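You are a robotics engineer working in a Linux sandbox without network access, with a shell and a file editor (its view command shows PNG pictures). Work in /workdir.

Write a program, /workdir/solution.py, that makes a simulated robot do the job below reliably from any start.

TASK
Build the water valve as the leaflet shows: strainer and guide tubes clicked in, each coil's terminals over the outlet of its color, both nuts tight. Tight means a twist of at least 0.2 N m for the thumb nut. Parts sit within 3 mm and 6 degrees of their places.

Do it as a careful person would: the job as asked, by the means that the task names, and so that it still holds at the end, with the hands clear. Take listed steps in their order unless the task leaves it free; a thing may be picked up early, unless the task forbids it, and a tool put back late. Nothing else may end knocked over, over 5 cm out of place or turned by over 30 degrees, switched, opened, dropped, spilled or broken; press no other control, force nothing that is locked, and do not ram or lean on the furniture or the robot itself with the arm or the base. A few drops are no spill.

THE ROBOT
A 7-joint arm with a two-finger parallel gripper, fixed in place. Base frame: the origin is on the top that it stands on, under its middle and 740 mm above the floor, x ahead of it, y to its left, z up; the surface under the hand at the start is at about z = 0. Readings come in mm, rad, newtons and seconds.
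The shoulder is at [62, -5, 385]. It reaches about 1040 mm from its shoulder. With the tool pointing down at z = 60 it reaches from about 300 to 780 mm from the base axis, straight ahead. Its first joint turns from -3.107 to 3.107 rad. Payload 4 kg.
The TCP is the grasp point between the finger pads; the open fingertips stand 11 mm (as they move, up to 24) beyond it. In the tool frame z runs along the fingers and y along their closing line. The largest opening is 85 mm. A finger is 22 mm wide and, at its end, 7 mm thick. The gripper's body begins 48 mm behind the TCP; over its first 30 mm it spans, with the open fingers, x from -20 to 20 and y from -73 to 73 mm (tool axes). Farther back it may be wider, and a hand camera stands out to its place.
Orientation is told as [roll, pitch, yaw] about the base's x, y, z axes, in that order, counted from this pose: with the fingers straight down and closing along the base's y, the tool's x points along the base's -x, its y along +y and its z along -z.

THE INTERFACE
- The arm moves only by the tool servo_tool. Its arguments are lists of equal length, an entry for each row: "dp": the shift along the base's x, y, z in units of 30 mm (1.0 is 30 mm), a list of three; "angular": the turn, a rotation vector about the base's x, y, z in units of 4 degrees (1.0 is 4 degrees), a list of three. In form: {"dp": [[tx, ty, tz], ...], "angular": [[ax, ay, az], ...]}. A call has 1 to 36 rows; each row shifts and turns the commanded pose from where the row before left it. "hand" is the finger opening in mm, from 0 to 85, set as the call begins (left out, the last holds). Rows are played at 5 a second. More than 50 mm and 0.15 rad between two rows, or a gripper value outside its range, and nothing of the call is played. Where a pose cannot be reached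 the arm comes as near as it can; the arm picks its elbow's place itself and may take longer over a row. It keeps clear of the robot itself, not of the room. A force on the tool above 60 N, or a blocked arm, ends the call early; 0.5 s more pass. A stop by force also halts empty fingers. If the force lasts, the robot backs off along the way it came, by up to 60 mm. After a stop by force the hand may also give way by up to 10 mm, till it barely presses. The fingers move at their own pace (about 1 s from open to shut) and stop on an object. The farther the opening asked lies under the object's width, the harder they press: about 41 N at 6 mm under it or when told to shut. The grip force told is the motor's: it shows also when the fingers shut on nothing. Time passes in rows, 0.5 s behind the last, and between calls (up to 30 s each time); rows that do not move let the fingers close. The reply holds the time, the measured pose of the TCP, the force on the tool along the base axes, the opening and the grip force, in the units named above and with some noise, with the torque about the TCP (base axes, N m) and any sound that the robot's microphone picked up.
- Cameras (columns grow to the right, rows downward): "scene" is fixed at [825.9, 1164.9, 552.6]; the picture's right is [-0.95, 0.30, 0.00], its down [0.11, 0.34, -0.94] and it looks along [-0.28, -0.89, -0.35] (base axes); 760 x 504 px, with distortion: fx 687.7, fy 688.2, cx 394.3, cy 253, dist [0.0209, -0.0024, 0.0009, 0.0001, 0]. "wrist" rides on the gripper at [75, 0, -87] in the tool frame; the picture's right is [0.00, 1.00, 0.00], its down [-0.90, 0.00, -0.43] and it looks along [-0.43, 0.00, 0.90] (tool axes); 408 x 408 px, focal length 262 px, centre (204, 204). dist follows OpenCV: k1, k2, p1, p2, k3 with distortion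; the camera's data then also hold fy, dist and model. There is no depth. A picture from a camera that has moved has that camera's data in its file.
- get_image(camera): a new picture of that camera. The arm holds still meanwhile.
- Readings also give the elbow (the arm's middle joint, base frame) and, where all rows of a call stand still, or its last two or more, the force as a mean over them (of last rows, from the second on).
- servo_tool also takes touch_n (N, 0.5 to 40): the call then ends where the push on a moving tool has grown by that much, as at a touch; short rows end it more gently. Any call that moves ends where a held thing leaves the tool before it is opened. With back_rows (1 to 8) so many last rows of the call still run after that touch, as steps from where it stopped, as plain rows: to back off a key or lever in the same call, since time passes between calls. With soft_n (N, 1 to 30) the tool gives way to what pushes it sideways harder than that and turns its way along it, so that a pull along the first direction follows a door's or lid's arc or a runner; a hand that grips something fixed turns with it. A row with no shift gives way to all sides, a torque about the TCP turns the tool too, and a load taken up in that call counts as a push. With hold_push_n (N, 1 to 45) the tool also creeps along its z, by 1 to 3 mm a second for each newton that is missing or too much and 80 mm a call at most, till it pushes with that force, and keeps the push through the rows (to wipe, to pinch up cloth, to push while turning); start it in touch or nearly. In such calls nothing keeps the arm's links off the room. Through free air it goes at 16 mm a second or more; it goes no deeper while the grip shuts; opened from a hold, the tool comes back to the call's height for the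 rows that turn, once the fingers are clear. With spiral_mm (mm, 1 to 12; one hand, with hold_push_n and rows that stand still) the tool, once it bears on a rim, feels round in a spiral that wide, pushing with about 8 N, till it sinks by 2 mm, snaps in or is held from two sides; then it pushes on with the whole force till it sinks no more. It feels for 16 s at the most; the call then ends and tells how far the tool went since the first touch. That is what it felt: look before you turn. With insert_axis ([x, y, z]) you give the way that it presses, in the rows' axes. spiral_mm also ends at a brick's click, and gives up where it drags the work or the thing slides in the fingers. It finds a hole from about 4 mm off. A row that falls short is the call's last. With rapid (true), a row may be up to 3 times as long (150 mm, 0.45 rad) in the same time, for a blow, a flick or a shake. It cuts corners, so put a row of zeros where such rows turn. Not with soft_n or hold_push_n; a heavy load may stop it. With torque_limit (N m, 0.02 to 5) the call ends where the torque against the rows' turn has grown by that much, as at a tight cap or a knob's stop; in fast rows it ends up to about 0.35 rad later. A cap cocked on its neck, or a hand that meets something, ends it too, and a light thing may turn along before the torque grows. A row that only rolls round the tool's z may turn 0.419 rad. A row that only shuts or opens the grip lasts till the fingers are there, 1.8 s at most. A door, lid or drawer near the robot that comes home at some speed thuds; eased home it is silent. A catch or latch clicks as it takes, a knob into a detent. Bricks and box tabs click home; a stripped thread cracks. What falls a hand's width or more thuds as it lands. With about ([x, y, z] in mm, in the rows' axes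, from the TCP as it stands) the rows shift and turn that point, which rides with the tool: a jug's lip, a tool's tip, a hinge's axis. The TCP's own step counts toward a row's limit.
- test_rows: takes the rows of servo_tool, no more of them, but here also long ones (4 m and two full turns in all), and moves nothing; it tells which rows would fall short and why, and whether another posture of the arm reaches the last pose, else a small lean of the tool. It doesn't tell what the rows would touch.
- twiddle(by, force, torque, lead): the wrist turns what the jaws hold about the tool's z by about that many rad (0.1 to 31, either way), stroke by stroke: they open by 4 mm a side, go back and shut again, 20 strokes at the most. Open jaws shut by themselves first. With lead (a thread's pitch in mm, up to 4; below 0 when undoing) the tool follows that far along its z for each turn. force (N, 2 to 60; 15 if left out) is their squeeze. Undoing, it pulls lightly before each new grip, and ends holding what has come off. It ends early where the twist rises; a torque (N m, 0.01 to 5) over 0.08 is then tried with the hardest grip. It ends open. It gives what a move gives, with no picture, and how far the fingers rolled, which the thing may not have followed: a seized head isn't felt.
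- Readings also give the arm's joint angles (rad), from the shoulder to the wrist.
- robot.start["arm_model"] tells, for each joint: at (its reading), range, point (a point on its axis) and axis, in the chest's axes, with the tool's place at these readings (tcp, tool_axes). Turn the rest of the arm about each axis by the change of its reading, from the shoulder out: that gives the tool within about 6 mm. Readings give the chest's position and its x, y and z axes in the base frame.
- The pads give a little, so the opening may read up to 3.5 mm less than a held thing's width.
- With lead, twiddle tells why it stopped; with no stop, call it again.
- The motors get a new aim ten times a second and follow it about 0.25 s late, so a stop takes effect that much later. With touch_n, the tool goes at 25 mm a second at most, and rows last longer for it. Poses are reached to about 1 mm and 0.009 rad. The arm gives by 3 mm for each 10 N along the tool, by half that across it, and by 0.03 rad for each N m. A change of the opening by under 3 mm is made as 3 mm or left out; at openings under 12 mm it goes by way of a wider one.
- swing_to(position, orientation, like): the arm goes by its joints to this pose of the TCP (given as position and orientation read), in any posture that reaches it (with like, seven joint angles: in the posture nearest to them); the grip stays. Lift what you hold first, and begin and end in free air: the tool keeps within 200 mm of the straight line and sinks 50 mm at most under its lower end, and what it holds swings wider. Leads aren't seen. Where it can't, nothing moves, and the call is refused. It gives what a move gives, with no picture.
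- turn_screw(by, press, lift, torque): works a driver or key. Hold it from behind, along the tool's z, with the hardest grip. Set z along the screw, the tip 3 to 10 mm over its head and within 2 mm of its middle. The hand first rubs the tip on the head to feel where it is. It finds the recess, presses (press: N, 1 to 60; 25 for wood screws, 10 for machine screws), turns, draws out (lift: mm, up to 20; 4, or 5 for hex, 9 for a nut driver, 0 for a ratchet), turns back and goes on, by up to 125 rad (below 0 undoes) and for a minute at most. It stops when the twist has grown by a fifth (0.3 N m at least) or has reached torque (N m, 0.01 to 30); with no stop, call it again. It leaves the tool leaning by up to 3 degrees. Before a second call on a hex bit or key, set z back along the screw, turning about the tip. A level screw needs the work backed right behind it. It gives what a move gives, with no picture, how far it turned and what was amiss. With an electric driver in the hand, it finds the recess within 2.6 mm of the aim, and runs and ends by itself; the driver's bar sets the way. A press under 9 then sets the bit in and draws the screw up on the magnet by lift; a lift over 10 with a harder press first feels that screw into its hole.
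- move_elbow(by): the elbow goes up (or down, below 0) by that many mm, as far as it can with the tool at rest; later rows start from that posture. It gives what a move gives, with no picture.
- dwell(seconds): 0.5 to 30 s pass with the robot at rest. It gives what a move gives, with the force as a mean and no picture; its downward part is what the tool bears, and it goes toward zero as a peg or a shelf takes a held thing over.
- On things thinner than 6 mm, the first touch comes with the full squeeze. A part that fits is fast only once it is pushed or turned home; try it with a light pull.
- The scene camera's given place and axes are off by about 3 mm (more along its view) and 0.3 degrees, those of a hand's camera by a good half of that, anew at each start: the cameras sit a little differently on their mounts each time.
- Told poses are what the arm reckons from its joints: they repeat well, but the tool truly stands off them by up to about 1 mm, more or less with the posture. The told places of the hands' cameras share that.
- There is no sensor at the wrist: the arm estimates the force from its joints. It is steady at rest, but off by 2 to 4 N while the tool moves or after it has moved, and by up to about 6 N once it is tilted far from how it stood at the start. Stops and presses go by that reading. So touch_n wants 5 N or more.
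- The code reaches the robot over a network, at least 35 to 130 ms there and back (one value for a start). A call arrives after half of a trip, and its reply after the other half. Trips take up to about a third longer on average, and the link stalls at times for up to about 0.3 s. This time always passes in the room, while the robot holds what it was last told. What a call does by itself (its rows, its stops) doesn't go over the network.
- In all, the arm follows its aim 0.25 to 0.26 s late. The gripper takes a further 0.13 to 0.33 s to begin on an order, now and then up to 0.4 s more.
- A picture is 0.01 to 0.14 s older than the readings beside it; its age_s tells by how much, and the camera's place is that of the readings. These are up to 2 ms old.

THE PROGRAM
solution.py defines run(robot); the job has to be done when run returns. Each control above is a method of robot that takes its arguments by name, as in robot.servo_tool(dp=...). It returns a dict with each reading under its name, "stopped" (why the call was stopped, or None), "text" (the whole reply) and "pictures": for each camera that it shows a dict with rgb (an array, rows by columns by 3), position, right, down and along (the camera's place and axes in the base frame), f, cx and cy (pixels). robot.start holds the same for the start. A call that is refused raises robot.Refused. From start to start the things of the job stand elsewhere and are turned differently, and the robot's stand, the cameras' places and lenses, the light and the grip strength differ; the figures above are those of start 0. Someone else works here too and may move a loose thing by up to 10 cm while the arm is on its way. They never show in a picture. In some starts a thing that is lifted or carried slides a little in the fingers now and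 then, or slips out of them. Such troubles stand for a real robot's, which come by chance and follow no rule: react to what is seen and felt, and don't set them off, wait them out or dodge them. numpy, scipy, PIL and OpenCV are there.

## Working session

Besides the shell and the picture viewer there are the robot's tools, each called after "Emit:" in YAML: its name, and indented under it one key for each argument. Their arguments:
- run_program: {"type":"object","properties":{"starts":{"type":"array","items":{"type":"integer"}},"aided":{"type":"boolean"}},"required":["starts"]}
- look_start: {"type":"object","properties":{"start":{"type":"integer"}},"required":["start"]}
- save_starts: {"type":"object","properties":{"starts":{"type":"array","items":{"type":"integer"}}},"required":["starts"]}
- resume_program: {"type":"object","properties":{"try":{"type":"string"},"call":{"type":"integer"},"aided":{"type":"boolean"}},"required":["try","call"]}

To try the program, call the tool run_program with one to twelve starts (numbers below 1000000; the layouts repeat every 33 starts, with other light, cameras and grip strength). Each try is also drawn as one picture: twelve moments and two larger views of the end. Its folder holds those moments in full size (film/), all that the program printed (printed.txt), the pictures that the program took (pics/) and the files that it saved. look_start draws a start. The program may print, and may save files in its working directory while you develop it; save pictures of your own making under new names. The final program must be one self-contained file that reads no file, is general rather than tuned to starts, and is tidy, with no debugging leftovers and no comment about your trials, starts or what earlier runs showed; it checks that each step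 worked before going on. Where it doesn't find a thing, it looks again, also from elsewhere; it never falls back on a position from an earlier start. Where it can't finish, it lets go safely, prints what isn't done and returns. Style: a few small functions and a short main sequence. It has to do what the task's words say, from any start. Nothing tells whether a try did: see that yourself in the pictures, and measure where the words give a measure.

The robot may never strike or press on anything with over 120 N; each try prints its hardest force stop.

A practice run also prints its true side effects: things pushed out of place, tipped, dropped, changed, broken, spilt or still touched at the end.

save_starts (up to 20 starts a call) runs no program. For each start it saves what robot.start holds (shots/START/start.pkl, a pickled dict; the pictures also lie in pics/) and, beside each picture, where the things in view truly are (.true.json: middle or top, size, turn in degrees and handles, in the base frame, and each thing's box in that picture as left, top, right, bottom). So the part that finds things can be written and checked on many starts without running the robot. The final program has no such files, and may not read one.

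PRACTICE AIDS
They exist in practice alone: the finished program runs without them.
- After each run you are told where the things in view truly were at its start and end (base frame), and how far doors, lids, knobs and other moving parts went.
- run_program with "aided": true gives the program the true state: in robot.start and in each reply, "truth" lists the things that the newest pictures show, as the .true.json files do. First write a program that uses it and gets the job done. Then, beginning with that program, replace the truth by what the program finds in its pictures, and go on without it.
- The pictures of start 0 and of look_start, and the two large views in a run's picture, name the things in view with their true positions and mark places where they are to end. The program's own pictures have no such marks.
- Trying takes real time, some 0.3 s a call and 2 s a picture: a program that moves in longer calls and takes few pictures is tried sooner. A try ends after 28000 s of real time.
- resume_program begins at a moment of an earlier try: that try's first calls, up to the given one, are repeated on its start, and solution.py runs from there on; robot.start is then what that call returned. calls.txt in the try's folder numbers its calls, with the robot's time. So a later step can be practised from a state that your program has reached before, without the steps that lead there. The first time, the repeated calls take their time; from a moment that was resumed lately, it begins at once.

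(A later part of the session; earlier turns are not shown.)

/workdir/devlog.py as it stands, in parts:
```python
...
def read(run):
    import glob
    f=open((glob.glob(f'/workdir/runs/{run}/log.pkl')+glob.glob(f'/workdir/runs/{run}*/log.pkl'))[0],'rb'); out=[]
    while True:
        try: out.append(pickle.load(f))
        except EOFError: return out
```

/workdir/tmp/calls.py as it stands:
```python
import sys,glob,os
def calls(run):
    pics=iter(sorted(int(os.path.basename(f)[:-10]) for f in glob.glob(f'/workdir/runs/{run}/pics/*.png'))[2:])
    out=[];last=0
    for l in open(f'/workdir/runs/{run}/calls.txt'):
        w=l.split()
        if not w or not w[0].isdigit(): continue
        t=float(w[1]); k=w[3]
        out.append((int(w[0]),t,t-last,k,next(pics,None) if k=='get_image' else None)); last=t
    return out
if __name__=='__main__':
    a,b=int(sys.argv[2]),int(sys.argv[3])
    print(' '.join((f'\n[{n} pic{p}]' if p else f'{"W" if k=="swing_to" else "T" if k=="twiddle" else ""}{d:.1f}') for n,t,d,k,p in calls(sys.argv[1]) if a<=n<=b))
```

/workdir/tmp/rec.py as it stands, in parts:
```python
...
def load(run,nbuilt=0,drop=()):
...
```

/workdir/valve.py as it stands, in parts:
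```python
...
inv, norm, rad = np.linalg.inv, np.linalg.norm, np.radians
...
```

Emit:
run_program:
  starts: [1036,1037,1038,1039,1040,1041,1042,1043,1044,1045,1046,1047]

```text
start 1036: the program ran to its end; ended at 1160 s after 436 calls; force stops 0; side effects: none; picture: runs/033_start1036/film.png
truly, at the start (base frame, mm): diaphragm middle [624.0, 50.0, 8.0], turned 134.0 degrees; valve plunger middle [588.0, 208.0, 17.0], turned 56.0 degrees; blue coil middle [429.0, -260.0, 14.0], turned 172.0 degrees; diaphragm middle [558.0, 252.0, 8.0], turned 89.0 degrees; valve plunger middle [584.0, 106.0, 17.0], turned 123.0 degrees; green coil middle [306.0, -362.0, 14.0], turned 48.0 degrees; diaphragm middle [661.0, 370.0, 8.0], turned 63.0 degrees; valve plunger middle [376.0, 110.0, 17.0], turned 135.0 degrees; brown coil middle [420.0, 156.0, 14.0], turned 178.0 degrees; coil yoke middle [283.0, -172.0, 7.0], turned -102.0 degrees; guide tube middle [778.0, 313.0, 12.0], turned 0.0 degrees; guide tube middle [878.0, 60.0, 12.0], turned 135.0 degrees; guide tube middle [811.0, 125.0, 12.0], turned -174.0 degrees; thumb nut middle [380.0, -348.0, 9.0], turned 148.0 degrees; thumb nut middle [480.0, -120.0, 9.0], turned 148.0 degrees; inlet strainer middle [371.0, -1.0, 17.0], turned -155.0 degrees
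truly, at the end (base frame, mm): blue coil middle [486.0, 74.0, 62.0], turned -135.0 degrees; green coil middle [454.0, 41.0, 62.0], turned -137.0 degrees; brown coil middle [421.0, 9.0, 62.0], turned -133.0 degrees; coil yoke middle [456.0, 39.0, 83.0], turned -135.0 degrees; guide tube middle [424.0, 6.0, 58.0], turned 71.0 degrees; guide tube middle [456.0, 39.0, 58.0], turned 126.0 degrees; guide tube middle [489.0, 71.0, 58.0], turned 123.0 degrees; thumb nut middle [397.0, -21.0, 88.0], turned -134.0 degrees; thumb nut middle [515.0, 98.0, 88.0], turned 155.0 degrees; inlet strainer middle [493.0, 2.0, 37.0], turned -160.0 degrees; leaflet middle [675.0, -144.0, 133.0], turned -138.0 degrees; plunger holder middle [675.0, 202.0, 8.0], turned -135.0 degrees
the diaphragm slipped out of the fingers
the valve is built

start 1037: the program ran to its end; ended at 1103 s after 410 calls; force stops 1, the hardest at 60 N; side effects: none; picture: runs/033_start1037/film.png
truly, at the start (base frame, mm): diaphragm middle [536.0, -208.0, 8.0], turned -87.0 degrees; valve plunger middle [589.0, -210.0, 17.0], turned 9.0 degrees; blue coil middle [311.0, -150.0, 14.0], turned -39.0 degrees; diaphragm middle [546.0, -134.0, 8.0], turned -128.0 degrees; valve plunger middle [416.0, -383.0, 17.0], turned -72.0 degrees; diaphragm middle [564.0, -395.0, 8.0], turned -123.0 degrees; valve plunger middle [487.0, -209.0, 17.0], turned -132.0 degrees; brown coil middle [242.0, -89.0, 14.0], turned 161.0 degrees; coil yoke middle [16.0, -264.0, 7.0], turned 164.0 degrees; guide tube middle [546.0, -561.0, 12.0], turned -134.0 degrees; guide tube middle [352.0, -350.0, 12.0], turned 44.0 degrees; guide tube middle [417.0, -196.0, 12.0], turned 48.0 degrees; thumb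 nut middle [8.0, -339.0, 9.0], turned -65.0 degrees; thumb nut middle [-155.0, -218.0, 9.0], turned 80.0 degrees; inlet strainer middle [452.0, -73.0, 14.0], turned 159.0 degrees
truly, at the end (base frame, mm): blue coil middle [296.0, -242.0, 62.0], turned 179.0 degrees; green coil middle [250.0, -242.0, 62.0], turned -179.0 degrees; brown coil middle [204.0, -242.0, 62.0], turned -180.0 degrees; coil yoke middle [251.0, -245.0, 83.0], turned -180.0 degrees; guide tube middle [204.0, -245.0, 58.0], turned -120.0 degrees; guide tube middle [296.0, -245.0, 58.0], turned 59.0 degrees; guide tube middle [250.0, -245.0, 58.0], turned 68.0 degrees; thumb nut middle [334.0, -245.0, 88.0], turned -23.0 degrees; thumb nut middle [166.0, -245.0, 88.0], turned -167.0 degrees; inlet strainer middle [250.0, -297.0, 37.0], turned 120.0 degrees; leaflet middle [247.0, -523.0, 133.0], turned -177.0 degrees; plunger holder middle [520.0, -285.0, 8.0], turned 180.0 degrees
the plunger is not where it was seen
the blue coil slipped out of the fingers
the valve is built

start 1038: the program ran to its end; ended at 1196 s after 453 calls; force stops 0; side effects: none; picture: runs/033_start1038/film.png
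truly, at the start (base frame, mm): diaphragm middle [844.0, 171.0, 8.0], turned -30.0 degrees; valve plunger middle [505.0, 370.0, 17.0], turned 109.0 degrees; blue coil middle [354.0, -99.0, 14.0], turned 63.0 degrees; diaphragm middle [334.0, 139.0, 8.0], turned 133.0 degrees; valve plunger middle [703.0, 156.0, 5.0], turned -139.0 degrees; green coil middle [341.0, -232.0, 14.0], turned 56.0 degrees; diaphragm middle [575.0, 249.0, 8.0], turned -128.0 degrees; valve plunger middle [564.0, 341.0, 17.0], turned 160.0 degrees; brown coil middle [400.0, -150.0, 14.0], turned -178.0 degrees; coil yoke middle [243.0, -201.0, 7.0], turned -156.0 degrees; guide tube middle [599.0, 12.0, 12.0], turned 138.0 degrees; guide tube middle [775.0, 312.0, 12.0], turned 72.0 degrees; guide tube middle [768.0, 20.0, 12.0], turned -136.0 degrees; thumb nut middle [533.0, -14.0, 9.0], turned -12.0 degrees; thumb nut middle [495.0, -87.0, 9.0], turned -54.0 degrees; inlet strainer middle [820.0, 34.0, 14.0], turned 135.0 degrees
truly, at the end (base frame, mm): blue coil middle [487.0, 74.0, 62.0], turned -136.0 degrees; green coil middle [454.0, 42.0, 62.0], turned -135.0 degrees; brown coil middle [421.0, 9.0, 62.0], turned -135.0 degrees; coil yoke middle [457.0, 39.0, 83.0], turned -136.0 degrees; guide tube middle [489.0, 71.0, 58.0], turned 91.0 degrees; guide tube middle [424.0, 6.0, 58.0], turned 52.0 degrees; guide tube middle [456.0, 39.0, 58.0], turned -1.0 degrees; thumb nut middle [515.0, 98.0, 88.0], turned -37.0 degrees; thumb nut middle [397.0, -21.0, 88.0], turned -74.0 degrees; inlet strainer middle [493.0, 2.0, 37.0], turned 135.0 degrees; leaflet middle [601.0, -188.0, 133.0], turned -137.0 degrees; plunger holder middle [670.0, 195.0, 8.0], turned -136.0 degrees
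the tube slipped out of the fingers
the tube slipped out of the fingers
the valve is built

start 1039: the program ran to its end; ended at 1042 s after 374 calls; force stops 0; side effects: none; picture: runs/033_start1039/film.png
truly, at the start (base frame, mm): diaphragm middle [700.0, 96.0, 8.0], turned 71.0 degrees; valve plunger middle [618.0, 251.0, 22.0], turned -39.0 degrees; blue coil middle [288.0, -145.0, 14.0], turned -86.0 degrees; diaphragm middle [369.0, 282.0, 8.0], turned 32.0 degrees; valve plunger middle [564.0, 140.0, 17.0], turned 40.0 degrees; green coil middle [219.0, -180.0, 14.0], turned -78.0 degrees; diaphragm middle [409.0, 188.0, 8.0], turned 123.0 degrees; valve plunger middle [302.0, 121.0, 17.0], turned -48.0 degrees; brown coil middle [449.0, -101.0, 14.0], turned -29.0 degrees; coil yoke middle [270.0, -367.0, 7.0], turned -116.0 degrees; guide tube middle [268.0, 197.0, 12.0], turned -104.0 degrees; guide tube middle [587.0, 56.0, 12.0], turned 35.0 degrees; guide tube middle [532.0, 283.0, 12.0], turned -77.0 degrees; thumb nut middle [494.0, -12.0, 9.0], turned -176.0 degrees; thumb nut middle [320.0, -208.0, 9.0], turned -33.0 degrees; inlet strainer middle [512.0, 103.0, 14.0], turned -64.0 degrees
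truly, at the end (base frame, mm): blue coil middle [415.0, 74.0, 62.0], turned -136.0 degrees; green coil middle [383.0, 41.0, 62.0], turned -135.0 degrees; brown coil middle [350.0, 9.0, 62.0], turned -135.0 degrees; coil yoke middle [386.0, 39.0, 84.0], turned 45.0 degrees; guide tube middle [418.0, 72.0, 58.0], turned -104.0 degrees; guide tube middle [385.0, 39.0, 58.0], turned 29.0 degrees; guide tube middle [353.0, 7.0, 58.0], turned -138.0 degrees; thumb nut middle [445.0, 98.0, 88.0], turned -179.0 degrees; thumb nut middle [326.0, -20.0, 88.0], turned 21.0 degrees; inlet strainer middle [422.0, 2.0, 37.0], turned -65.0 degrees; leaflet middle [586.0, -161.0, 133.0], turned -135.0 degrees
the valve is built

start 1040: the program ran to its end; ended at 1098 s after 412 calls; force stops 0; side effects: none; picture: runs/033_start1040/film.png
truly, at the start (base frame, mm): diaphragm middle [469.0, -179.0, 8.0], turned -100.0 degrees; valve plunger middle [471.0, -134.0, 17.0], turned -2.0 degrees; blue coil middle [156.0, -407.0, 14.0], turned 76.0 degrees; diaphragm middle [498.0, -253.0, 8.0], turned -68.0 degrees; valve plunger middle [207.0, -329.0, 20.0], turned -105.0 degrees; green coil middle [-53.0, -411.0, 14.0], turned -91.0 degrees; diaphragm middle [265.0, -206.0, 8.0], turned -2.0 degrees; valve plunger middle [547.0, -160.0, 17.0], turned 55.0 degrees; brown coil middle [26.0, -324.0, 14.0], turned -175.0 degrees; coil yoke middle [7.0, -234.0, 7.0], turned -12.0 degrees; guide tube middle [353.0, -355.0, 14.0], turned -154.0 degrees; guide tube middle [674.0, -441.0, 12.0], turned 104.0 degrees; guide tube middle [424.0, -397.0, 12.0], turned -111.0 degrees; thumb nut middle [282.0, -399.0, 9.0], turned -98.0 degrees; thumb nut middle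 [231.0, -418.0, 9.0], turned 71.0 degrees; inlet strainer middle [634.0, -348.0, 12.0], turned 106.0 degrees
truly, at the end (base frame, mm): blue coil middle [296.0, -292.0, 62.0], turned 179.0 degrees; green coil middle [249.0, -291.0, 62.0], turned -180.0 degrees; brown coil middle [204.0, -292.0, 62.0], turned -179.0 degrees; coil yoke middle [249.0, -295.0, 84.0], turned 0.0 degrees; guide tube middle [250.0, -295.0, 58.0], turned 61.0 degrees; guide tube middle [204.0, -295.0, 58.0], turned 73.0 degrees; guide tube middle [296.0, -295.0, 58.0], turned -91.0 degrees; thumb nut middle [334.0, -295.0, 88.0], turned -72.0 degrees; thumb nut middle [166.0, -295.0, 88.0], turned 56.0 degrees; inlet strainer middle [250.0, -347.0, 37.0], turned -39.0 degrees; leaflet middle [287.0, -561.0, 133.0], turned -177.0 degrees; plunger holder middle [520.0, -335.0, 8.0], turned 180.0 degrees
the fingers did not close on the brown coil
the valve is built

start 1041: the program ran to its end; ended at 1044 s after 359 calls; force stops 0; side effects: none; picture: runs/033_start1041/film.png
truly, at the start (base frame, mm): diaphragm middle [830.0, 200.0, 8.0], turned -111.0 degrees; valve plunger middle [629.0, 375.0, 17.0], turned 44.0 degrees; blue coil middle [201.0, -108.0, 14.0], turned -94.0 degrees; diaphragm middle [450.0, 285.0, 8.0], turned 140.0 degrees; valve plunger middle [656.0, 192.0, 17.0], turned -57.0 degrees; green coil middle [554.0, -45.0, 14.0], turned -155.0 degrees; diaphragm middle [755.0, 156.0, 8.0], turned -9.0 degrees; valve plunger middle [530.0, 278.0, 17.0], turned 94.0 degrees; brown coil middle [515.0, -244.0, 14.0], turned -125.0 degrees; coil yoke middle [387.0, -115.0, 7.0], turned -162.0 degrees; guide tube middle [635.0, 472.0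, 12.0], turned -24.0 degrees; guide tube middle [434.0, 215.0, 12.0], turned 23.0 degrees; guide tube middle [702.0, 336.0, 12.0], turned 116.0 degrees; thumb nut middle [331.0, -277.0, 9.0], turned 173.0 degrees; thumb nut middle [464.0, 0.0, 9.0], turned -18.0 degrees; inlet strainer middle [701.0, 134.0, 14.0], turned -126.0 degrees
truly, at the end (base frame, mm): blue coil middle [557.0, 144.0, 62.0], turned -136.0 degrees; green coil middle [524.0, 113.0, 62.0], turned -135.0 degrees; brown coil middle [492.0, 79.0, 62.0], turned -136.0 degrees; coil yoke middle [526.0, 110.0, 84.0], turned -135.0 degrees; guide tube middle [494.0, 77.0, 58.0], turned -17.0 degrees; guide tube middle [559.0, 142.0, 58.0], turned -3.0 degrees; guide tube middle [527.0, 110.0, 58.0], turned 105.0 degrees; thumb nut middle [467.0, 50.0, 88.0], turned -95.0 degrees; thumb nut middle [586.0, 169.0, 88.0], turned 8.0 degrees; inlet strainer middle [564.0, 73.0, 37.0], turned -123.0 degrees; leaflet middle [734.0, -74.0, 133.0], turned -133.0 degrees; plunger holder middle [746.0, 273.0, 8.0], turned -135.0 degrees
the strainer is not where it was seen
the strainer is not where it was seen
the valve is built

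start 1042: the program ran to its end; ended at 1339 s after 529 calls; force stops 0; side effects: none; picture: runs/033_start1042/film.png
truly, at the start (base frame, mm): diaphragm middle [468.0, 196.0, 8.0], turned 56.0 degrees; valve plunger middle [376.0, -189.0, 17.0], turned -175.0 degrees; blue coil middle [874.0, -227.0, 14.0], turned 108.0 degrees; diaphragm middle [370.0, 293.0, 8.0], turned 47.0 degrees; valve plunger middle [353.0, -32.0, 5.0], turned 41.0 degrees; green coil middle [765.0, -421.0, 14.0], turned 68.0 degrees; diaphragm middle [575.0, -21.0, 8.0], turned 100.0 degrees; valve plunger middle [386.0, -76.0, 17.0], turned 135.0 degrees; brown coil middle [670.0, -87.0, 14.0], turned 168.0 degrees; coil yoke middle [729.0, -301.0, 7.0], turned 70.0 degrees; guide tube middle [409.0, -137.0, 12.0], turned -77.0 degrees; guide tube middle [425.0, 15.0, 12.0], turned -139.0 degrees; guide tube middle [450.0, 86.0, 12.0], turned -86.0 degrees; thumb nut middle [623.0, -52.0, 9.0], turned -92.0 degrees; thumb nut middle [656.0, -201.0, 9.0], turned 98.0 degrees; inlet strainer middle [361.0, 167.0, 14.0], turned 140.0 degrees
truly, at the end (base frame, mm): blue coil middle [492.0, -80.0, 62.0], turned -44.0 degrees; green coil middle [525.0, -113.0, 62.0], turned -45.0 degrees; brown coil middle [557.0, -144.0, 62.0], turned -45.0 degrees; coil yoke middle [528.0, -110.0, 83.0], turned 135.0 degrees; guide tube middle [494.0, -77.0, 58.0], turned -88.0 degrees; guide tube middle [527.0, -110.0, 58.0], turned 66.0 degrees; guide tube middle [559.0, -142.0, 58.0], turned -180.0 degrees; thumb nut middle [467.0, -50.0, 88.0], turned -110.0 degrees; thumb nut middle [586.0, -169.0, 88.0], turned 102.0 degrees; inlet strainer middle [564.0, -73.0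, 37.0], turned 140.0 degrees; leaflet middle [720.0, 90.0, 133.0], turned -46.0 degrees; plunger holder middle [262.0, 45.0, 8.0], turned -48.0 degrees
the fingers did not close on the plunger
the plunger is not where it was seen
the plunger slipped out of the fingers
the hand did not get where it was sent (it fell short)
the nut slipped out of the fingers
the valve is built

start 1043: the program ran to its end; ended at 992 s after 340 calls; force stops 1, the hardest at 60 N; side effects: none; picture: runs/033_start1043/film.png
truly, at the start (base frame, mm): diaphragm middle [763.0, 229.0, 8.0], turned -143.0 degrees; valve plunger middle [421.0, 97.0, 17.0], turned 12.0 degrees; blue coil middle [349.0, -403.0, 14.0], turned -167.0 degrees; diaphragm middle [306.0, 68.0, 8.0], turned -96.0 degrees; valve plunger middle [747.0, 19.0, 17.0], turned 20.0 degrees; green coil middle [374.0, -223.0, 14.0], turned 87.0 degrees; diaphragm middle [352.0, 104.0, 8.0], turned -88.0 degrees; valve plunger middle [526.0, -84.0, 17.0], turned -30.0 degrees; brown coil middle [558.0, -32.0, 14.0], turned -164.0 degrees; coil yoke middle [229.0, -270.0, 7.0], turned -139.0 degrees; guide tube middle [601.0, 228.0, 12.0], turned 16.0 degrees; guide tube middle [797.0, 120.0, 12.0], turned -175.0 degrees; guide tube middle [442.0, 291.0, 12.0], turned -178.0 degrees; thumb nut middle [461.0, -166.0, 9.0], turned -36.0 degrees; thumb nut middle [489.0, -129.0, 9.0], turned -52.0 degrees; inlet strainer middle [446.0, -26.0, 17.0], turned 4.0 degrees
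truly, at the end (base frame, mm): blue coil middle [416.0, 3.0, 62.0], turned -136.0 degrees; green coil middle [383.0, -29.0, 62.0], turned -134.0 degrees; brown coil middle [350.0, -61.0, 62.0], turned -134.0 degrees; coil yoke middle [386.0, -31.0, 83.0], turned -135.0 degrees; guide tube middle [385.0, -32.0, 58.0], turned 88.0 degrees; guide tube middle [353.0, -64.0, 58.0], turned 109.0 degrees; guide tube middle [418.0, 1.0, 58.0], turned -160.0 degrees; thumb nut middle [326.0, -91.0, 88.0], turned -53.0 degrees; thumb nut middle [445.0, 28.0, 88.0], turned -58.0 degrees; inlet strainer middle [422.0, -69.0, 37.0], turned 3.0 degrees; leaflet middle [586.0, -232.0, 133.0], turned -135.0 degrees; plunger holder middle [605.0, 131.0, 8.0], turned -135.0 degrees
the valve is built

start 1044: the program ran to its end; ended at 1135 s after 421 calls; force stops 0; side effects: none; picture: runs/033_start1044/film.png
truly, at the start (base frame, mm): diaphragm middle [374.0, 78.0, 8.0], turned 144.0 degrees; valve plunger middle [588.0, 37.0, 17.0], turned -29.0 degrees; blue coil middle [319.0, -461.0, 14.0], turned 138.0 degrees; diaphragm middle [539.0, 222.0, 8.0], turned -112.0 degrees; valve plunger middle [188.0, 58.0, 17.0], turned -91.0 degrees; green coil middle [151.0, -363.0, 14.0], turned 112.0 degrees; diaphragm middle [580.0, 257.0, 8.0], turned -37.0 degrees; valve plunger middle [550.0, -45.0, 17.0], turned 110.0 degrees; brown coil middle [374.0, -198.0, 14.0], turned -57.0 degrees; coil yoke middle [86.0, -328.0, 7.0], turned -144.0 degrees; guide tube middle [206.0, 13.0, 12.0], turned -133.0 degrees; guide tube middle [369.0, 212.0, 12.0], turned -124.0 degrees; guide tube middle [488.0, -82.0, 12.0], turned 107.0 degrees; thumb nut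 middle [271.0, -348.0, 9.0], turned -16.0 degrees; thumb nut middle [244.0, -246.0, 9.0], turned -27.0 degrees; inlet strainer middle [432.0, 44.0, 12.0], turned 86.0 degrees
truly, at the end (base frame, mm): blue coil middle [345.0, -67.0, 62.0], turned -133.0 degrees; green coil middle [313.0, -100.0, 62.0], turned -135.0 degrees; brown coil middle [280.0, -132.0, 62.0], turned -137.0 degrees; coil yoke middle [314.0, -102.0, 83.0], turned -135.0 degrees; guide tube middle [347.0, -70.0, 58.0], turned -178.0 degrees; guide tube middle [282.0, -135.0, 58.0], turned 103.0 degrees; guide tube middle [315.0, -102.0, 58.0], turned 43.0 degrees; thumb nut middle [255.0, -162.0, 88.0], turned -7.0 degrees; thumb nut middle [374.0, -43.0, 88.0], turned 51.0 degrees; inlet strainer middle [351.0, -139.0, 37.0], turned -128.0 degrees; leaflet middle [519.0, -296.0, 133.0], turned -136.0 degrees; plunger holder middle [542.0, 78.0, 8.0], turned -137.0 degrees
the diaphragm slipped out of the fingers
the diaphragm slipped out of the fingers
the valve is built

start 1045: the program ran to its end; ended at 1119 s after 412 calls; force stops 1, the hardest at 60 N; side effects: none; picture: runs/033_start1045/film.png
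truly, at the start (base frame, mm): diaphragm middle [820.0, 247.0, 8.0], turned -112.0 degrees; valve plunger middle [477.0, 451.0, 17.0], turned -162.0 degrees; blue coil middle [187.0, -63.0, 14.0], turned 86.0 degrees; diaphragm middle [751.0, 178.0, 8.0], turned -35.0 degrees; valve plunger middle [763.0, 110.0, 17.0], turned -20.0 degrees; green coil middle [366.0, -93.0, 14.0], turned -91.0 degrees; diaphragm middle [610.0, 429.0, 8.0], turned -172.0 degrees; valve plunger middle [828.0, 173.0, 17.0], turned 101.0 degrees; brown coil middle [495.0, -61.0, 14.0], turned 174.0 degrees; coil yoke middle [346.0, -19.0, 7.0], turned -131.0 degrees; guide tube middle [680.0, 82.0, 12.0], turned 132.0 degrees; guide tube middle [624.0, 32.0, 12.0], turned -151.0 degrees; guide tube middle [652.0, 307.0, 12.0], turned 23.0 degrees; thumb nut middle [469.0, -155.0, 9.0], turned -75.0 degrees; thumb nut middle [272.0, -199.0, 9.0], turned -63.0 degrees; inlet strainer middle [451.0, 184.0, 14.0], turned 74.0 degrees
truly, at the end (base frame, mm): blue coil middle [557.0, 145.0, 62.0], turned -135.0 degrees; green coil middle [524.0, 113.0, 62.0], turned -136.0 degrees; brown coil middle [492.0, 79.0, 62.0], turned -134.0 degrees; coil yoke middle [527.0, 110.0, 83.0], turned -135.0 degrees; guide tube middle [559.0, 142.0, 58.0], turned -174.0 degrees; guide tube middle [527.0, 110.0, 58.0], turned -28.0 degrees; guide tube middle [494.0, 77.0, 58.0], turned 106.0 degrees; thumb nut middle [586.0, 169.0, 88.0], turned -62.0 degrees; thumb nut middle [467.0, 50.0, 88.0], turned 24.0 degrees; inlet strainer middle [564.0, 73.0, 37.0], turned 75.0 degrees; leaflet middle [736.0, -90.0, 133.0], turned -136.0 degrees; plunger holder middle [746.0, 273.0, 8.0], turned -135.0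 degrees
the tube slipped out of the fingers
the valve is built

start 1046: the program ran to its end; ended at 1008 s after 360 calls; force stops 0; side effects: none; picture: runs/033_start1046/film.png
truly, at the start (base frame, mm): diaphragm middle [546.0, -242.0, 8.0], turned 46.0 degrees; valve plunger middle [504.0, -256.0, 17.0], turned -95.0 degrees; blue coil middle [-87.0, -329.0, 14.0], turned 174.0 degrees; diaphragm middle [447.0, -129.0, 8.0], turned 129.0 degrees; valve plunger middle [604.0, -268.0, 17.0], turned 70.0 degrees; green coil middle [-12.0, -554.0, 14.0], turned 121.0 degrees; diaphragm middle [336.0, -438.0, 8.0], turned -152.0 degrees; valve plunger middle [325.0, -115.0, 17.0], turned 133.0 degrees; brown coil middle [88.0, -413.0, 14.0], turned 54.0 degrees; coil yoke middle [58.0, -235.0, 7.0], turned 21.0 degrees; guide tube middle [170.0, -423.0, 12.0], turned -122.0 degrees; guide tube middle [280.0, -232.0, 14.0], turned -10.0 degrees; guide tube middle [540.0, -175.0, 12.0], turned 124.0 degrees; thumb nut middle [394.0, -438.0, 9.0], turned -106.0 degrees; thumb nut middle [-108.0, -405.0, 9.0], turned -94.0 degrees; inlet strainer middle [386.0, -216.0, 14.0], turned 69.0 degrees
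truly, at the end (base frame, mm): blue coil middle [296.0, -291.0, 62.0], turned 180.0 degrees; green coil middle [250.0, -291.0, 62.0], turned -179.0 degrees; brown coil middle [204.0, -291.0, 62.0], turned 180.0 degrees; coil yoke middle [249.0, -295.0, 83.0], turned -1.0 degrees; guide tube middle [250.0, -295.0, 58.0], turned 1.0 degrees; guide tube middle [296.0, -295.0, 58.0], turned -47.0 degrees; guide tube middle [204.0, -295.0, 58.0], turned 30.0 degrees; thumb nut middle [334.0, -295.0, 88.0], turned -163.0 degrees; thumb nut middle [166.0, -295.0, 88.0], turned -51.0 degrees; inlet strainer middle [250.0, -347.0, 37.0], turned 42.0 degrees; leaflet middle [301.0, -574.0, 133.0], turned 179.0 degrees; plunger holder middle [520.0, -335.0, 8.0], turned 180.0 degrees
the fingers did not close on the diaphragm
the hand did not get where it was sent (it fell short)
the valve is built

start 1047: the program ran to its end; ended at 1036 s after 378 calls; force stops 0; side effects: none; picture: runs/033_start1047/film.png
truly, at the start (base frame, mm): diaphragm middle [347.0, -139.0, 8.0], turned 65.0 degrees; valve plunger middle [167.0, -65.0, 17.0], turned 83.0 degrees; blue coil middle [732.0, -142.0, 14.0], turned 2.0 degrees; diaphragm middle [296.0, 277.0, 8.0], turned 15.0 degrees; valve plunger middle [397.0, 199.0, 17.0], turned -86.0 degrees; green coil middle [622.0, -328.0, 14.0], turned 61.0 degrees; diaphragm middle [202.0, 287.0, 8.0], turned -148.0 degrees; valve plunger middle [364.0, -103.0, 17.0], turned 110.0 degrees; brown coil middle [644.0, -79.0, 14.0], turned -125.0 degrees; coil yoke middle [628.0, -203.0, 7.0], turned -38.0 degrees; guide tube middle [153.0, 249.0, 12.0], turned -108.0 degrees; guide tube middle [373.0, 271.0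, 12.0], turned -19.0 degrees; guide tube middle [499.0, 79.0, 12.0], turned 162.0 degrees; thumb nut middle [729.0, -217.0, 9.0], turned 148.0 degrees; thumb nut middle [824.0, -161.0, 9.0], turned 60.0 degrees; inlet strainer middle [553.0, -6.0, 14.0], turned 7.0 degrees
truly, at the end (base frame, mm): blue coil middle [421.0, -9.0, 62.0], turned -46.0 degrees; green coil middle [454.0, -42.0, 62.0], turned -45.0 degrees; brown coil middle [486.0, -74.0, 62.0], turned -45.0 degrees; coil yoke middle [456.0, -39.0, 84.0], turned -45.0 degrees; guide tube middle [489.0, -72.0, 58.0], turned 161.0 degrees; guide tube middle [456.0, -39.0, 58.0], turned 1.0 degrees; guide tube middle [424.0, -6.0, 58.0], turned 92.0 degrees; thumb nut middle [397.0, 20.0, 88.0], turned 141.0 degrees; thumb nut middle [515.0, -98.0, 88.0], turned 39.0 degrees; inlet strainer middle [493.0, -2.0, 37.0], turned 5.0 degrees; leaflet middle [653.0, 166.0, 133.0], turned -43.0 degrees; plunger holder middle [293.0, 180.0, 8.0], turned -45.0 degrees
the valve is built
```

```bash
cd /workdir; cat runs/033_start1043/printed.txt | cut -c1-300; head -5 runs/033_start1043/calls.txt; grep -v "servo_tool$\|get_image$\|swing_to$" runs/033_start1043/calls.txt | head; python tmp/calls.py 033_start1043 30 250 | awk '{ if (NF>11) print }'; cat > tmp/g3.py <<'E'
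import pickle,glob,numpy as np
for f in sorted(glob.glob('runs/02[3-6]*/log.pkl')):
    fh=open(f,'rb')
    while True:
        try: n,name,kw,r,t=pickle.load(fh)
        except Exception: break
        s=r.get('stopped')
        if s and 'force' in s and 'touch' not in s: print(f[5:-8],n,name,{k:v for k,v in kw.items() if k not in('dp','angular')},s[:70],np.round(r['position']),round(r['width'],1))
E
timeout 500 python tmp/g3.py | cut -c1-230 | head -20
```

```text
the valve is built
1 10.2 s swing_to
2 11.0 s servo_tool
3 11.1 s get_image
4 21.3 s swing_to
5 22.1 s servo_tool
319 666.7 s twiddle
320 726.8 s twiddle
321 781.0 s twiddle
334 862.4 s twiddle
335 935.1 s twiddle
336 988.5 s twiddle
[40 pic52] 1.1 1.5 1.8 0.8 0.8 0.8 1.6 0.9 W2.5 1.3 
[176 pic205] 1.1 2.5 1.8 0.7 0.8 0.8 1.4 1.0 2.1 W3.5 1.8 
[206 pic238] 1.2 2.6 1.8 0.8 0.8 0.7 1.2 1.0 2.2 W4.9 1.6 
023_start66 42 servo_tool {'touch_n': 7} stopped in row 1: the force on the tool changed by as much as was aske [421. -67.  67.] 16.9
023_start66 151 servo_tool {'touch_n': 6} stopped in row 1: the force on the tool changed by as much as was aske [448. 229.  41.] 14.8
023_start66 165 servo_tool {'touch_n': 7} stopped in row 2: the force on the tool changed by as much as was aske [418.   1.  77.] 14.8
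023_start66 196 servo_tool {'touch_n': 7} stopped in row 2: the force on the tool changed by as much as was aske [385. -31.  78.] 14.8
023_start66 228 servo_tool {'touch_n': 6} stopped in row 1: the force on the tool changed by as much as was aske [482. 188.  42.] 14.8
023_start66 242 servo_tool {'touch_n': 7} stopped in row 2: the force on the tool changed by as much as was aske [353. -64.  76.] 14.8
023_start66 285 servo_tool {'touch_n': 7} stopped in row 1: the force on the tool changed by as much as was aske [388. -30.  88.] 29.9
023_start66 303 servo_tool {'touch_n': 7} stopped in row 1: the force on the tool changed by as much as was aske [353. -64.  87.] 29.9
023_start66 334 servo_tool {'touch_n': 7} stopped in row 1: the force on the tool changed by as much as was aske [444.  28. 114.] 24.8
023_start66 350 servo_tool {'touch_n': 7} stopped in row 1: the force on the tool changed by as much as was aske [328. -92. 114.] 24.1
023_start69 39 servo_tool {'touch_n': 7} stopped in row 1: the force on the tool changed by as much as was aske [ 351. -139.   67.] 15.9
023_start69 72 servo_tool {'touch_n': 7} stopped in row 1: the force on the tool changed by as much as was aske [ 314. -102.   63.] 10.8
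023_start69 174 servo_tool {'touch_n': 7} stopped in row 2: the force on the tool changed by as much as was aske [347. -71.  76.] 14.9
023_start69 192 servo_tool {'touch_n': 7} stopped in row 2: the force on the tool changed by as much as was aske [ 314. -102.   75.] 14.3
023_start69 205 servo_tool {'touch_n': 6} stopped in row 1: the force on the tool changed by as much as was aske [484. 209.  44.] 14.9
023_start69 218 servo_tool {'touch_n': 7} stopped in row 2: the force on the tool changed by as much as was aske [ 282. -135.   77.] 14.9
023_start70 52 servo_tool {'touch_n': 7} stopped in row 1: the force on the tool changed by as much as was aske [ 351. -139.   67.] 16.7
023_start70 75 servo_tool {'touch_n': 8} stopped in row 1: the force on the tool changed by as much as was aske [364.  24.  30.] 41.9
023_start70 208 servo_tool {'touch_n': 6} stopped in row 1: the force on the tool changed by as much as was aske [378. 104.  55.] 14.9
023_start70 260 servo_tool {'touch_n': 7} stopped in row 2: the force on the tool changed by as much as was aske [348. -69.  76.] 14.9Traceback (most recent call last):
  File "/workdir/tmp/g3.py", line 8, in <module>
    if s and 'force' in s and 'touch' not in s: print(f[5:-8],n,name,{k:v for k,v in kw.items() if k not in('dp','angular')},s[:70],np.round(r['position']),round(r['width'],1))
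                                                ~~~~~^^^^^^^^^^^^^^^^^^^^^^^^^^^^^^^^^^^^^^^^^^^^^^^^^^^^^^^^^^^^^^^^^^^^^^^^^^^^^^^^^^^^^^^^^^^^^^^^^^^^^^^^^^^^^^^^^^^^^^^^^^^
BrokenPipeError: [Errno 32] Broken pipe
```

View /workdir/runs/033_start1043/film.png

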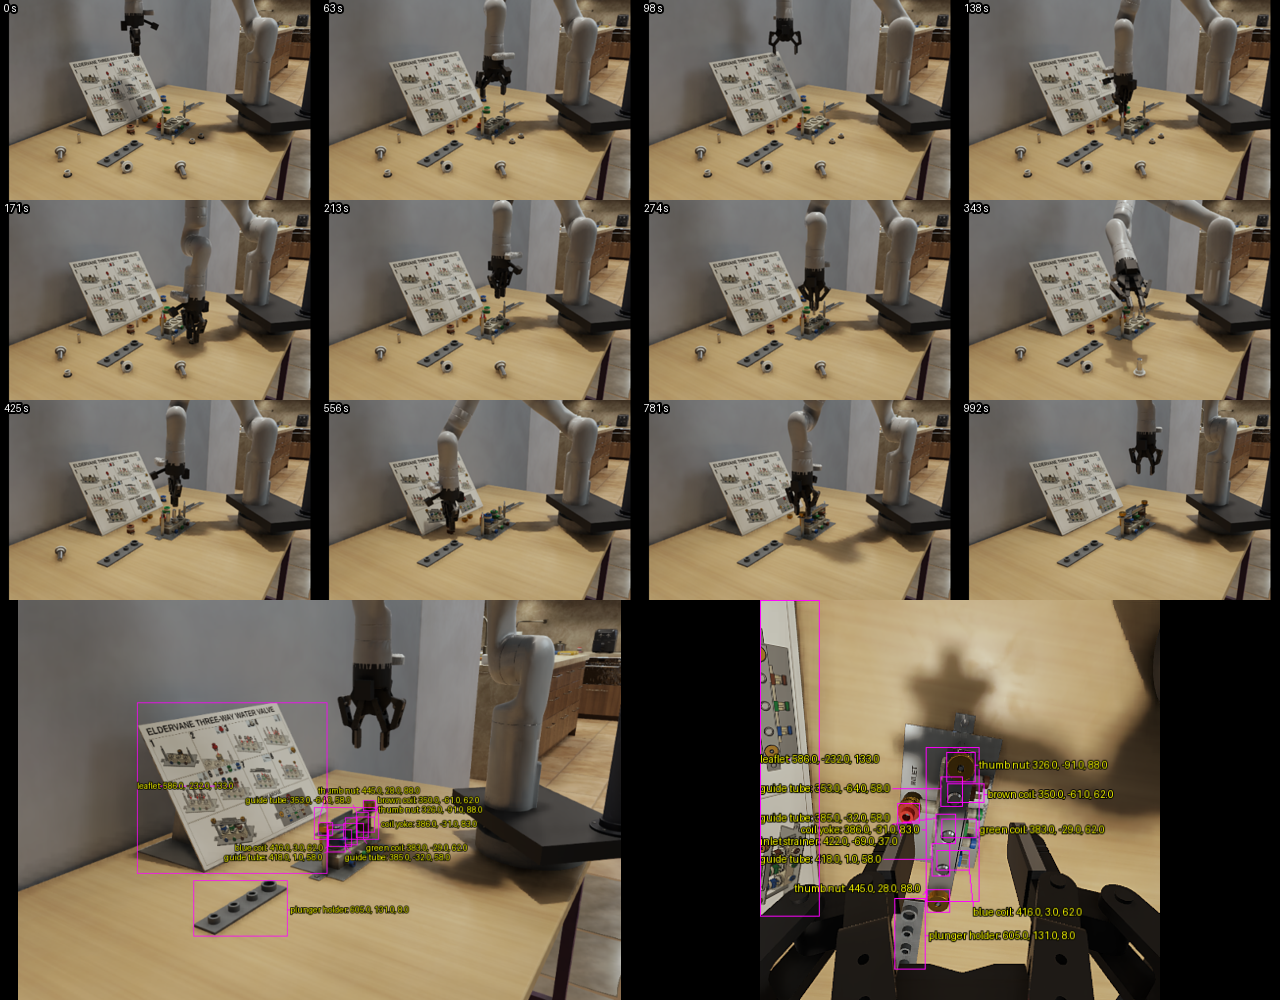

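```bash
cd /workdir; cat > tmp/g3.py <<'E'
import pickle,glob,numpy as np,collections
C=collections.Counter(); P=[]
for f in sorted(glob.glob('runs/02[2-6]*/log.pkl')):
    fh=open(f,'rb')
    while True:
        try: n,name,kw,r,t=pickle.load(fh)
        except Exception: break
        s=r.get('stopped')
        if kw.get('hold_push_n')==45: P.append((round(r['ft_force'][2]),bool(s)))
        if s and 'changed by as much' not in s and 'twist' not in s and name!='twiddle' and 'torque' not in s and 'left the' not in s: print(f[5:-8],n,name,{k:v for k,v in kw.items() if k not in('dp','angular')},s[:80],np.round(r['position']),round(r['width'],1))
print(len(P),np.percentile([p for p,_ in P],[0,10,50,90,99,100]))
E
timeout 560 python tmp/g3.py > tmp/o.txt; wc -l tmp/o.txt; cut -c1-230 tmp/o.txt | tail -14; python tmp/calls.py 033_start1043 30 340 | awk '{ if (NF>9) print }'; python tmp/calls.py 033_start1045 30 412 | awk '{ if (NF>11) print }'
```

```text
5 tmp/o.txt
023_start83 441 servo_tool {'hold_push_n': 10, 'insert_axis': [0, 0, -1], 'spiral_mm': 2.5} stopped in row 6: it sank and bears again, or is held from two sides; the comman [ 248. -294.  105.] 29.9
025_start72 123 servo_tool {'hold_push_n': 10, 'insert_axis': [0, 0, -1], 'spiral_mm': 2.5} stopped in row 6: it sank and bears again, or is held from two sides; the comman [ 350. -294.   73.] 10.1
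026_start205 299 servo_tool {'hold_push_n': 10, 'insert_axis': [0, 0, -1], 'spiral_mm': 2.5} stopped in row 6: it sank and bears again, or is held from two sides; the comman [321. -99.  81.] 14.8
026_start207 107 servo_tool {'hold_push_n': 10, 'insert_axis': [0, 0, -1], 'spiral_mm': 2.5} stopped in row 6: it sank and bears again, or is held from two sides; the comman [355.  57.  72.] 9.9
154 [42. 44. 45. 46. 47. 47.]
[40 pic52] 1.1 1.5 1.8 0.8 0.8 0.8 1.6 0.9 W2.5 1.3 
[106 pic129] 1.1 1.0 1.6 1.2 2.5 1.3 1.2 1.1 
[127 pic152] 1.1 1.0 1.2 1.0 2.5 1.4 1.2 1.0 
[145 pic171] 1.0 1.1 1.2 1.0 2.5 1.2 1.1 1.0 
[176 pic205] 1.1 2.5 1.8 0.7 0.8 0.8 1.4 1.0 2.1 W3.5 1.8 
[206 pic238] 1.2 2.6 1.8 0.8 0.8 0.7 1.2 1.0 2.2 W4.9 1.6 
[38 pic49] 1.1 1.6 1.8 0.8 0.8 0.8 1.6 1.0 W4.3 1.3 
[248 pic282] 1.1 2.6 1.8 0.9 0.8 0.8 1.6 1.0 1.1 W2.0 1.5 
[289 pic326] 1.1 2.7 1.8 0.8 0.8 0.8 1.4 1.0 1.7 W8.4 1.6 
```

```bash
cd /workdir; python tmp/calls.py 033_start1043 160 262; echo; python tmp/calls.py 033_start1045 180 305;  echo; python tmp/calls.py 033_start1037 30 300 | awk '{ if (NF>8) print }'
```

```text
2.2 1.9 6.7 
[163 pic191] 1.8 1.4 1.0 2.6 W2.5 W2.4 1.6 
[171 pic200] 1.0 2.3 2.2 4.5 
[176 pic205] 1.1 2.5 1.8 0.7 0.8 0.8 1.4 1.0 2.1 W3.5 1.8 
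[188 pic218] 1.4 2.1 2.1 5.9 
[193 pic224] 1.4 1.6 1.0 2.5 W3.8 W4.0 1.5 
[201 pic233] 1.0 2.1 2.1 5.1 
[206 pic238] 1.2 2.6 1.8 0.8 0.8 0.7 1.2 1.0 2.2 W4.9 1.6 
[218 pic251] 1.0 2.1 2.0 7.2 
[223 pic256] 1.4 1.2 1.0 3.4 W4.0 W3.9 2.2 
[231 pic265] 0.9 2.1 1.9 5.5 
[236 pic271] 1.1 2.5 1.6 1.0 1.0 W2.9 1.4 
[244 pic279] 2.3 W5.8 1.2 
[248 pic283] 1.0 2.1 2.1 6.3 
[253 pic289] 1.3 2.4 1.2 1.0 
[258 pic294] W2.3 1.3 
[261 pic297] 2.6

2.2 
[181 pic210] 1.6 1.2 1.0 W1.8 1.3 
[187 pic216] 3.1 W6.5 1.4 
[191 pic221] 1.7 2.1 1.9 8.1 1.2 
[197 pic228] 1.4 1.6 1.1 1.1 W2.5 1.3 
[204 pic235] 2.3 W3.2 1.2 
[208 pic239] 1.6 2.1 2.1 3.6 
[213 pic245] 1.1 2.7 1.7 1.2 1.0 1.1 W1.6 1.5 
[222 pic254] 2.9 W2.8 W2.8 1.2 
[227 pic260] 1.6 2.1 1.9 6.8 
[232 pic265] 1.5 1.7 1.0 1.6 W4.3 1.0 
[239 pic273] 2.7 W1.5 0.8 
[243 pic277] 1.3 2.1 1.9 3.2 
[248 pic282] 1.1 2.6 1.8 0.9 0.8 0.8 1.6 1.0 1.1 W2.0 1.5 
[260 pic295] 3.5 W5.1 0.8 
[264 pic299] 1.5 2.2 2.1 2.4 W5.2 W5.5 2.0 
[272 pic308] 1.7 1.2 1.0 1.6 W3.8 W3.9 1.3 
[280 pic316] 2.3 W2.6 1.2 
[284 pic321] 1.5 2.1 2.1 4.0 
[289 pic326] 1.1 2.7 1.8 0.8 0.8 0.8 1.4 1.0 1.7 W8.4 1.6 
[301 pic339] 3.2 W1.5 0.8 
[305 pic343]

[44 pic57] 1.1 1.5 1.7 0.7 0.8 0.7 1.2 0.9 1.7 W2.2 1.1 
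[135 pic160] 1.1 1.1 1.3 1.1 2.5 1.4 1.1 1.0 
[153 pic180] 1.1 1.1 1.1 1.0 2.5 1.7 1.1 1.0 
[174 pic203] 1.1 1.1 1.3 0.9 2.6 1.9 1.1 1.0 
[205 pic237] 1.6 1.1 0.9 4.0 W3.5 W3.6 3.0 
[219 pic253] 1.7 1.1 1.0 1.9 W2.5 W2.5 1.1 
[232 pic267] 1.0 2.5 1.8 0.7 0.8 0.7 1.2 1.7 1.6 W2.4 1.2 
[249 pic285] 1.1 2.5 1.3 1.4 0.9 4.6 W3.6 2.1 
```

```bash
cd /workdir; grep -l "fell short" runs/02[2-6]*/printed.txt runs/02[2-6]*/dev.txt 2>/dev/null | cut -d/ -f2 | sort -u > tmp/l.txt; cat tmp/l.txt | tr '\n' ' '; cat > tmp/g4.py <<'E'
import pickle,glob,numpy as np,re
for run in open('tmp/l.txt').read().split():
    fh=open(f'runs/{run}/log.pkl','rb'); last=None
    while True:
        try: n,name,kw,r,t=pickle.load(fh)
        except Exception: break
        if 'position' not in r: continue
        if name=='swing_to': goal=np.array(kw['position'])
        elif name=='servo_tool' and not r['stopped'] and 'hold_push_n' not in kw and last is not None: goal=last+30*np.sum(kw['dp'],0)
        else: goal=None
        last=np.array(r['position'])
        if goal is not None and np.linalg.norm(goal-last)>6: print(run,n,name,goal.round(),(last-goal).round(),np.round(r['ft_force']),re.findall(r'[^.;\n]*(?:reach|short|block)[^.;\n]*',r['text'])[:1])
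E
timeout 500 python tmp/g4.py | cut -c1-260 | head -20; python tmp/calls.py 033_start1046 40 130
```

```text
025_start89 025_start89 42 servo_tool [ 250. -348.   75.] [  0.  -0. -11.] [ 1.  4. 20.] []
025_start89 173 servo_tool [ 303. -149.   85.] [-164.  139.   81.] [ 1. -0.  0.] ["out of reach, approached as far as the arm can: row 17 (row 17: the arm would meet the robot's body"]
025_start89 192 servo_tool [ 296. -297.   84.] [  0.   0. -11.] [-1.  3. 19.] []
025_start89 210 servo_tool [ 252. -298.   84.] [  0.   0. -11.] [ 4.  4. 17.] []
025_start89 241 servo_tool [ 204. -296.   84.] [  0.   0. -11.] [ 2.  5. 16.] []
2.1 3.8 
[42 pic55] 1.2 1.5 1.8 0.7 0.8 0.8 1.5 1.0 W2.5 1.5 
[53 pic68] 1.3 2.1 1.4 0.7 1.2 0.9 
[60 pic76] W3.2 1.3 
[63 pic79] 1.7 2.1 2.0 3.2 
[68 pic85] 1.1 0.9 1.2 1.0 
[73 pic91] 1.8 W2.2 1.3 
[77 pic95] 1.0 2.1 2.0 4.0 
[82 pic101] 1.2 0.9 1.2 0.9 
[87 pic107] 1.9 W2.5 1.2 
[91 pic111] 1.1 2.1 1.4 4.9 
[96 pic117] 1.1 0.9 1.2 0.9 
[101 pic122] W3.3 1.3 
[104 pic126] 1.0 2.1 1.4 3.1 
[109 pic131] 1.2 1.1 0.9 1.0 2.5 1.3 1.0 0.9 
[118 pic141] 1.4 W2.2 1.1 
[122 pic146] 1.1 2.1 5.5 4.0 
[127 pic152] 1.1 1.1 1.1
```

```bash
cd /workdir; cmp solution.py old/final_032.py && echo same
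```

```text
same
```

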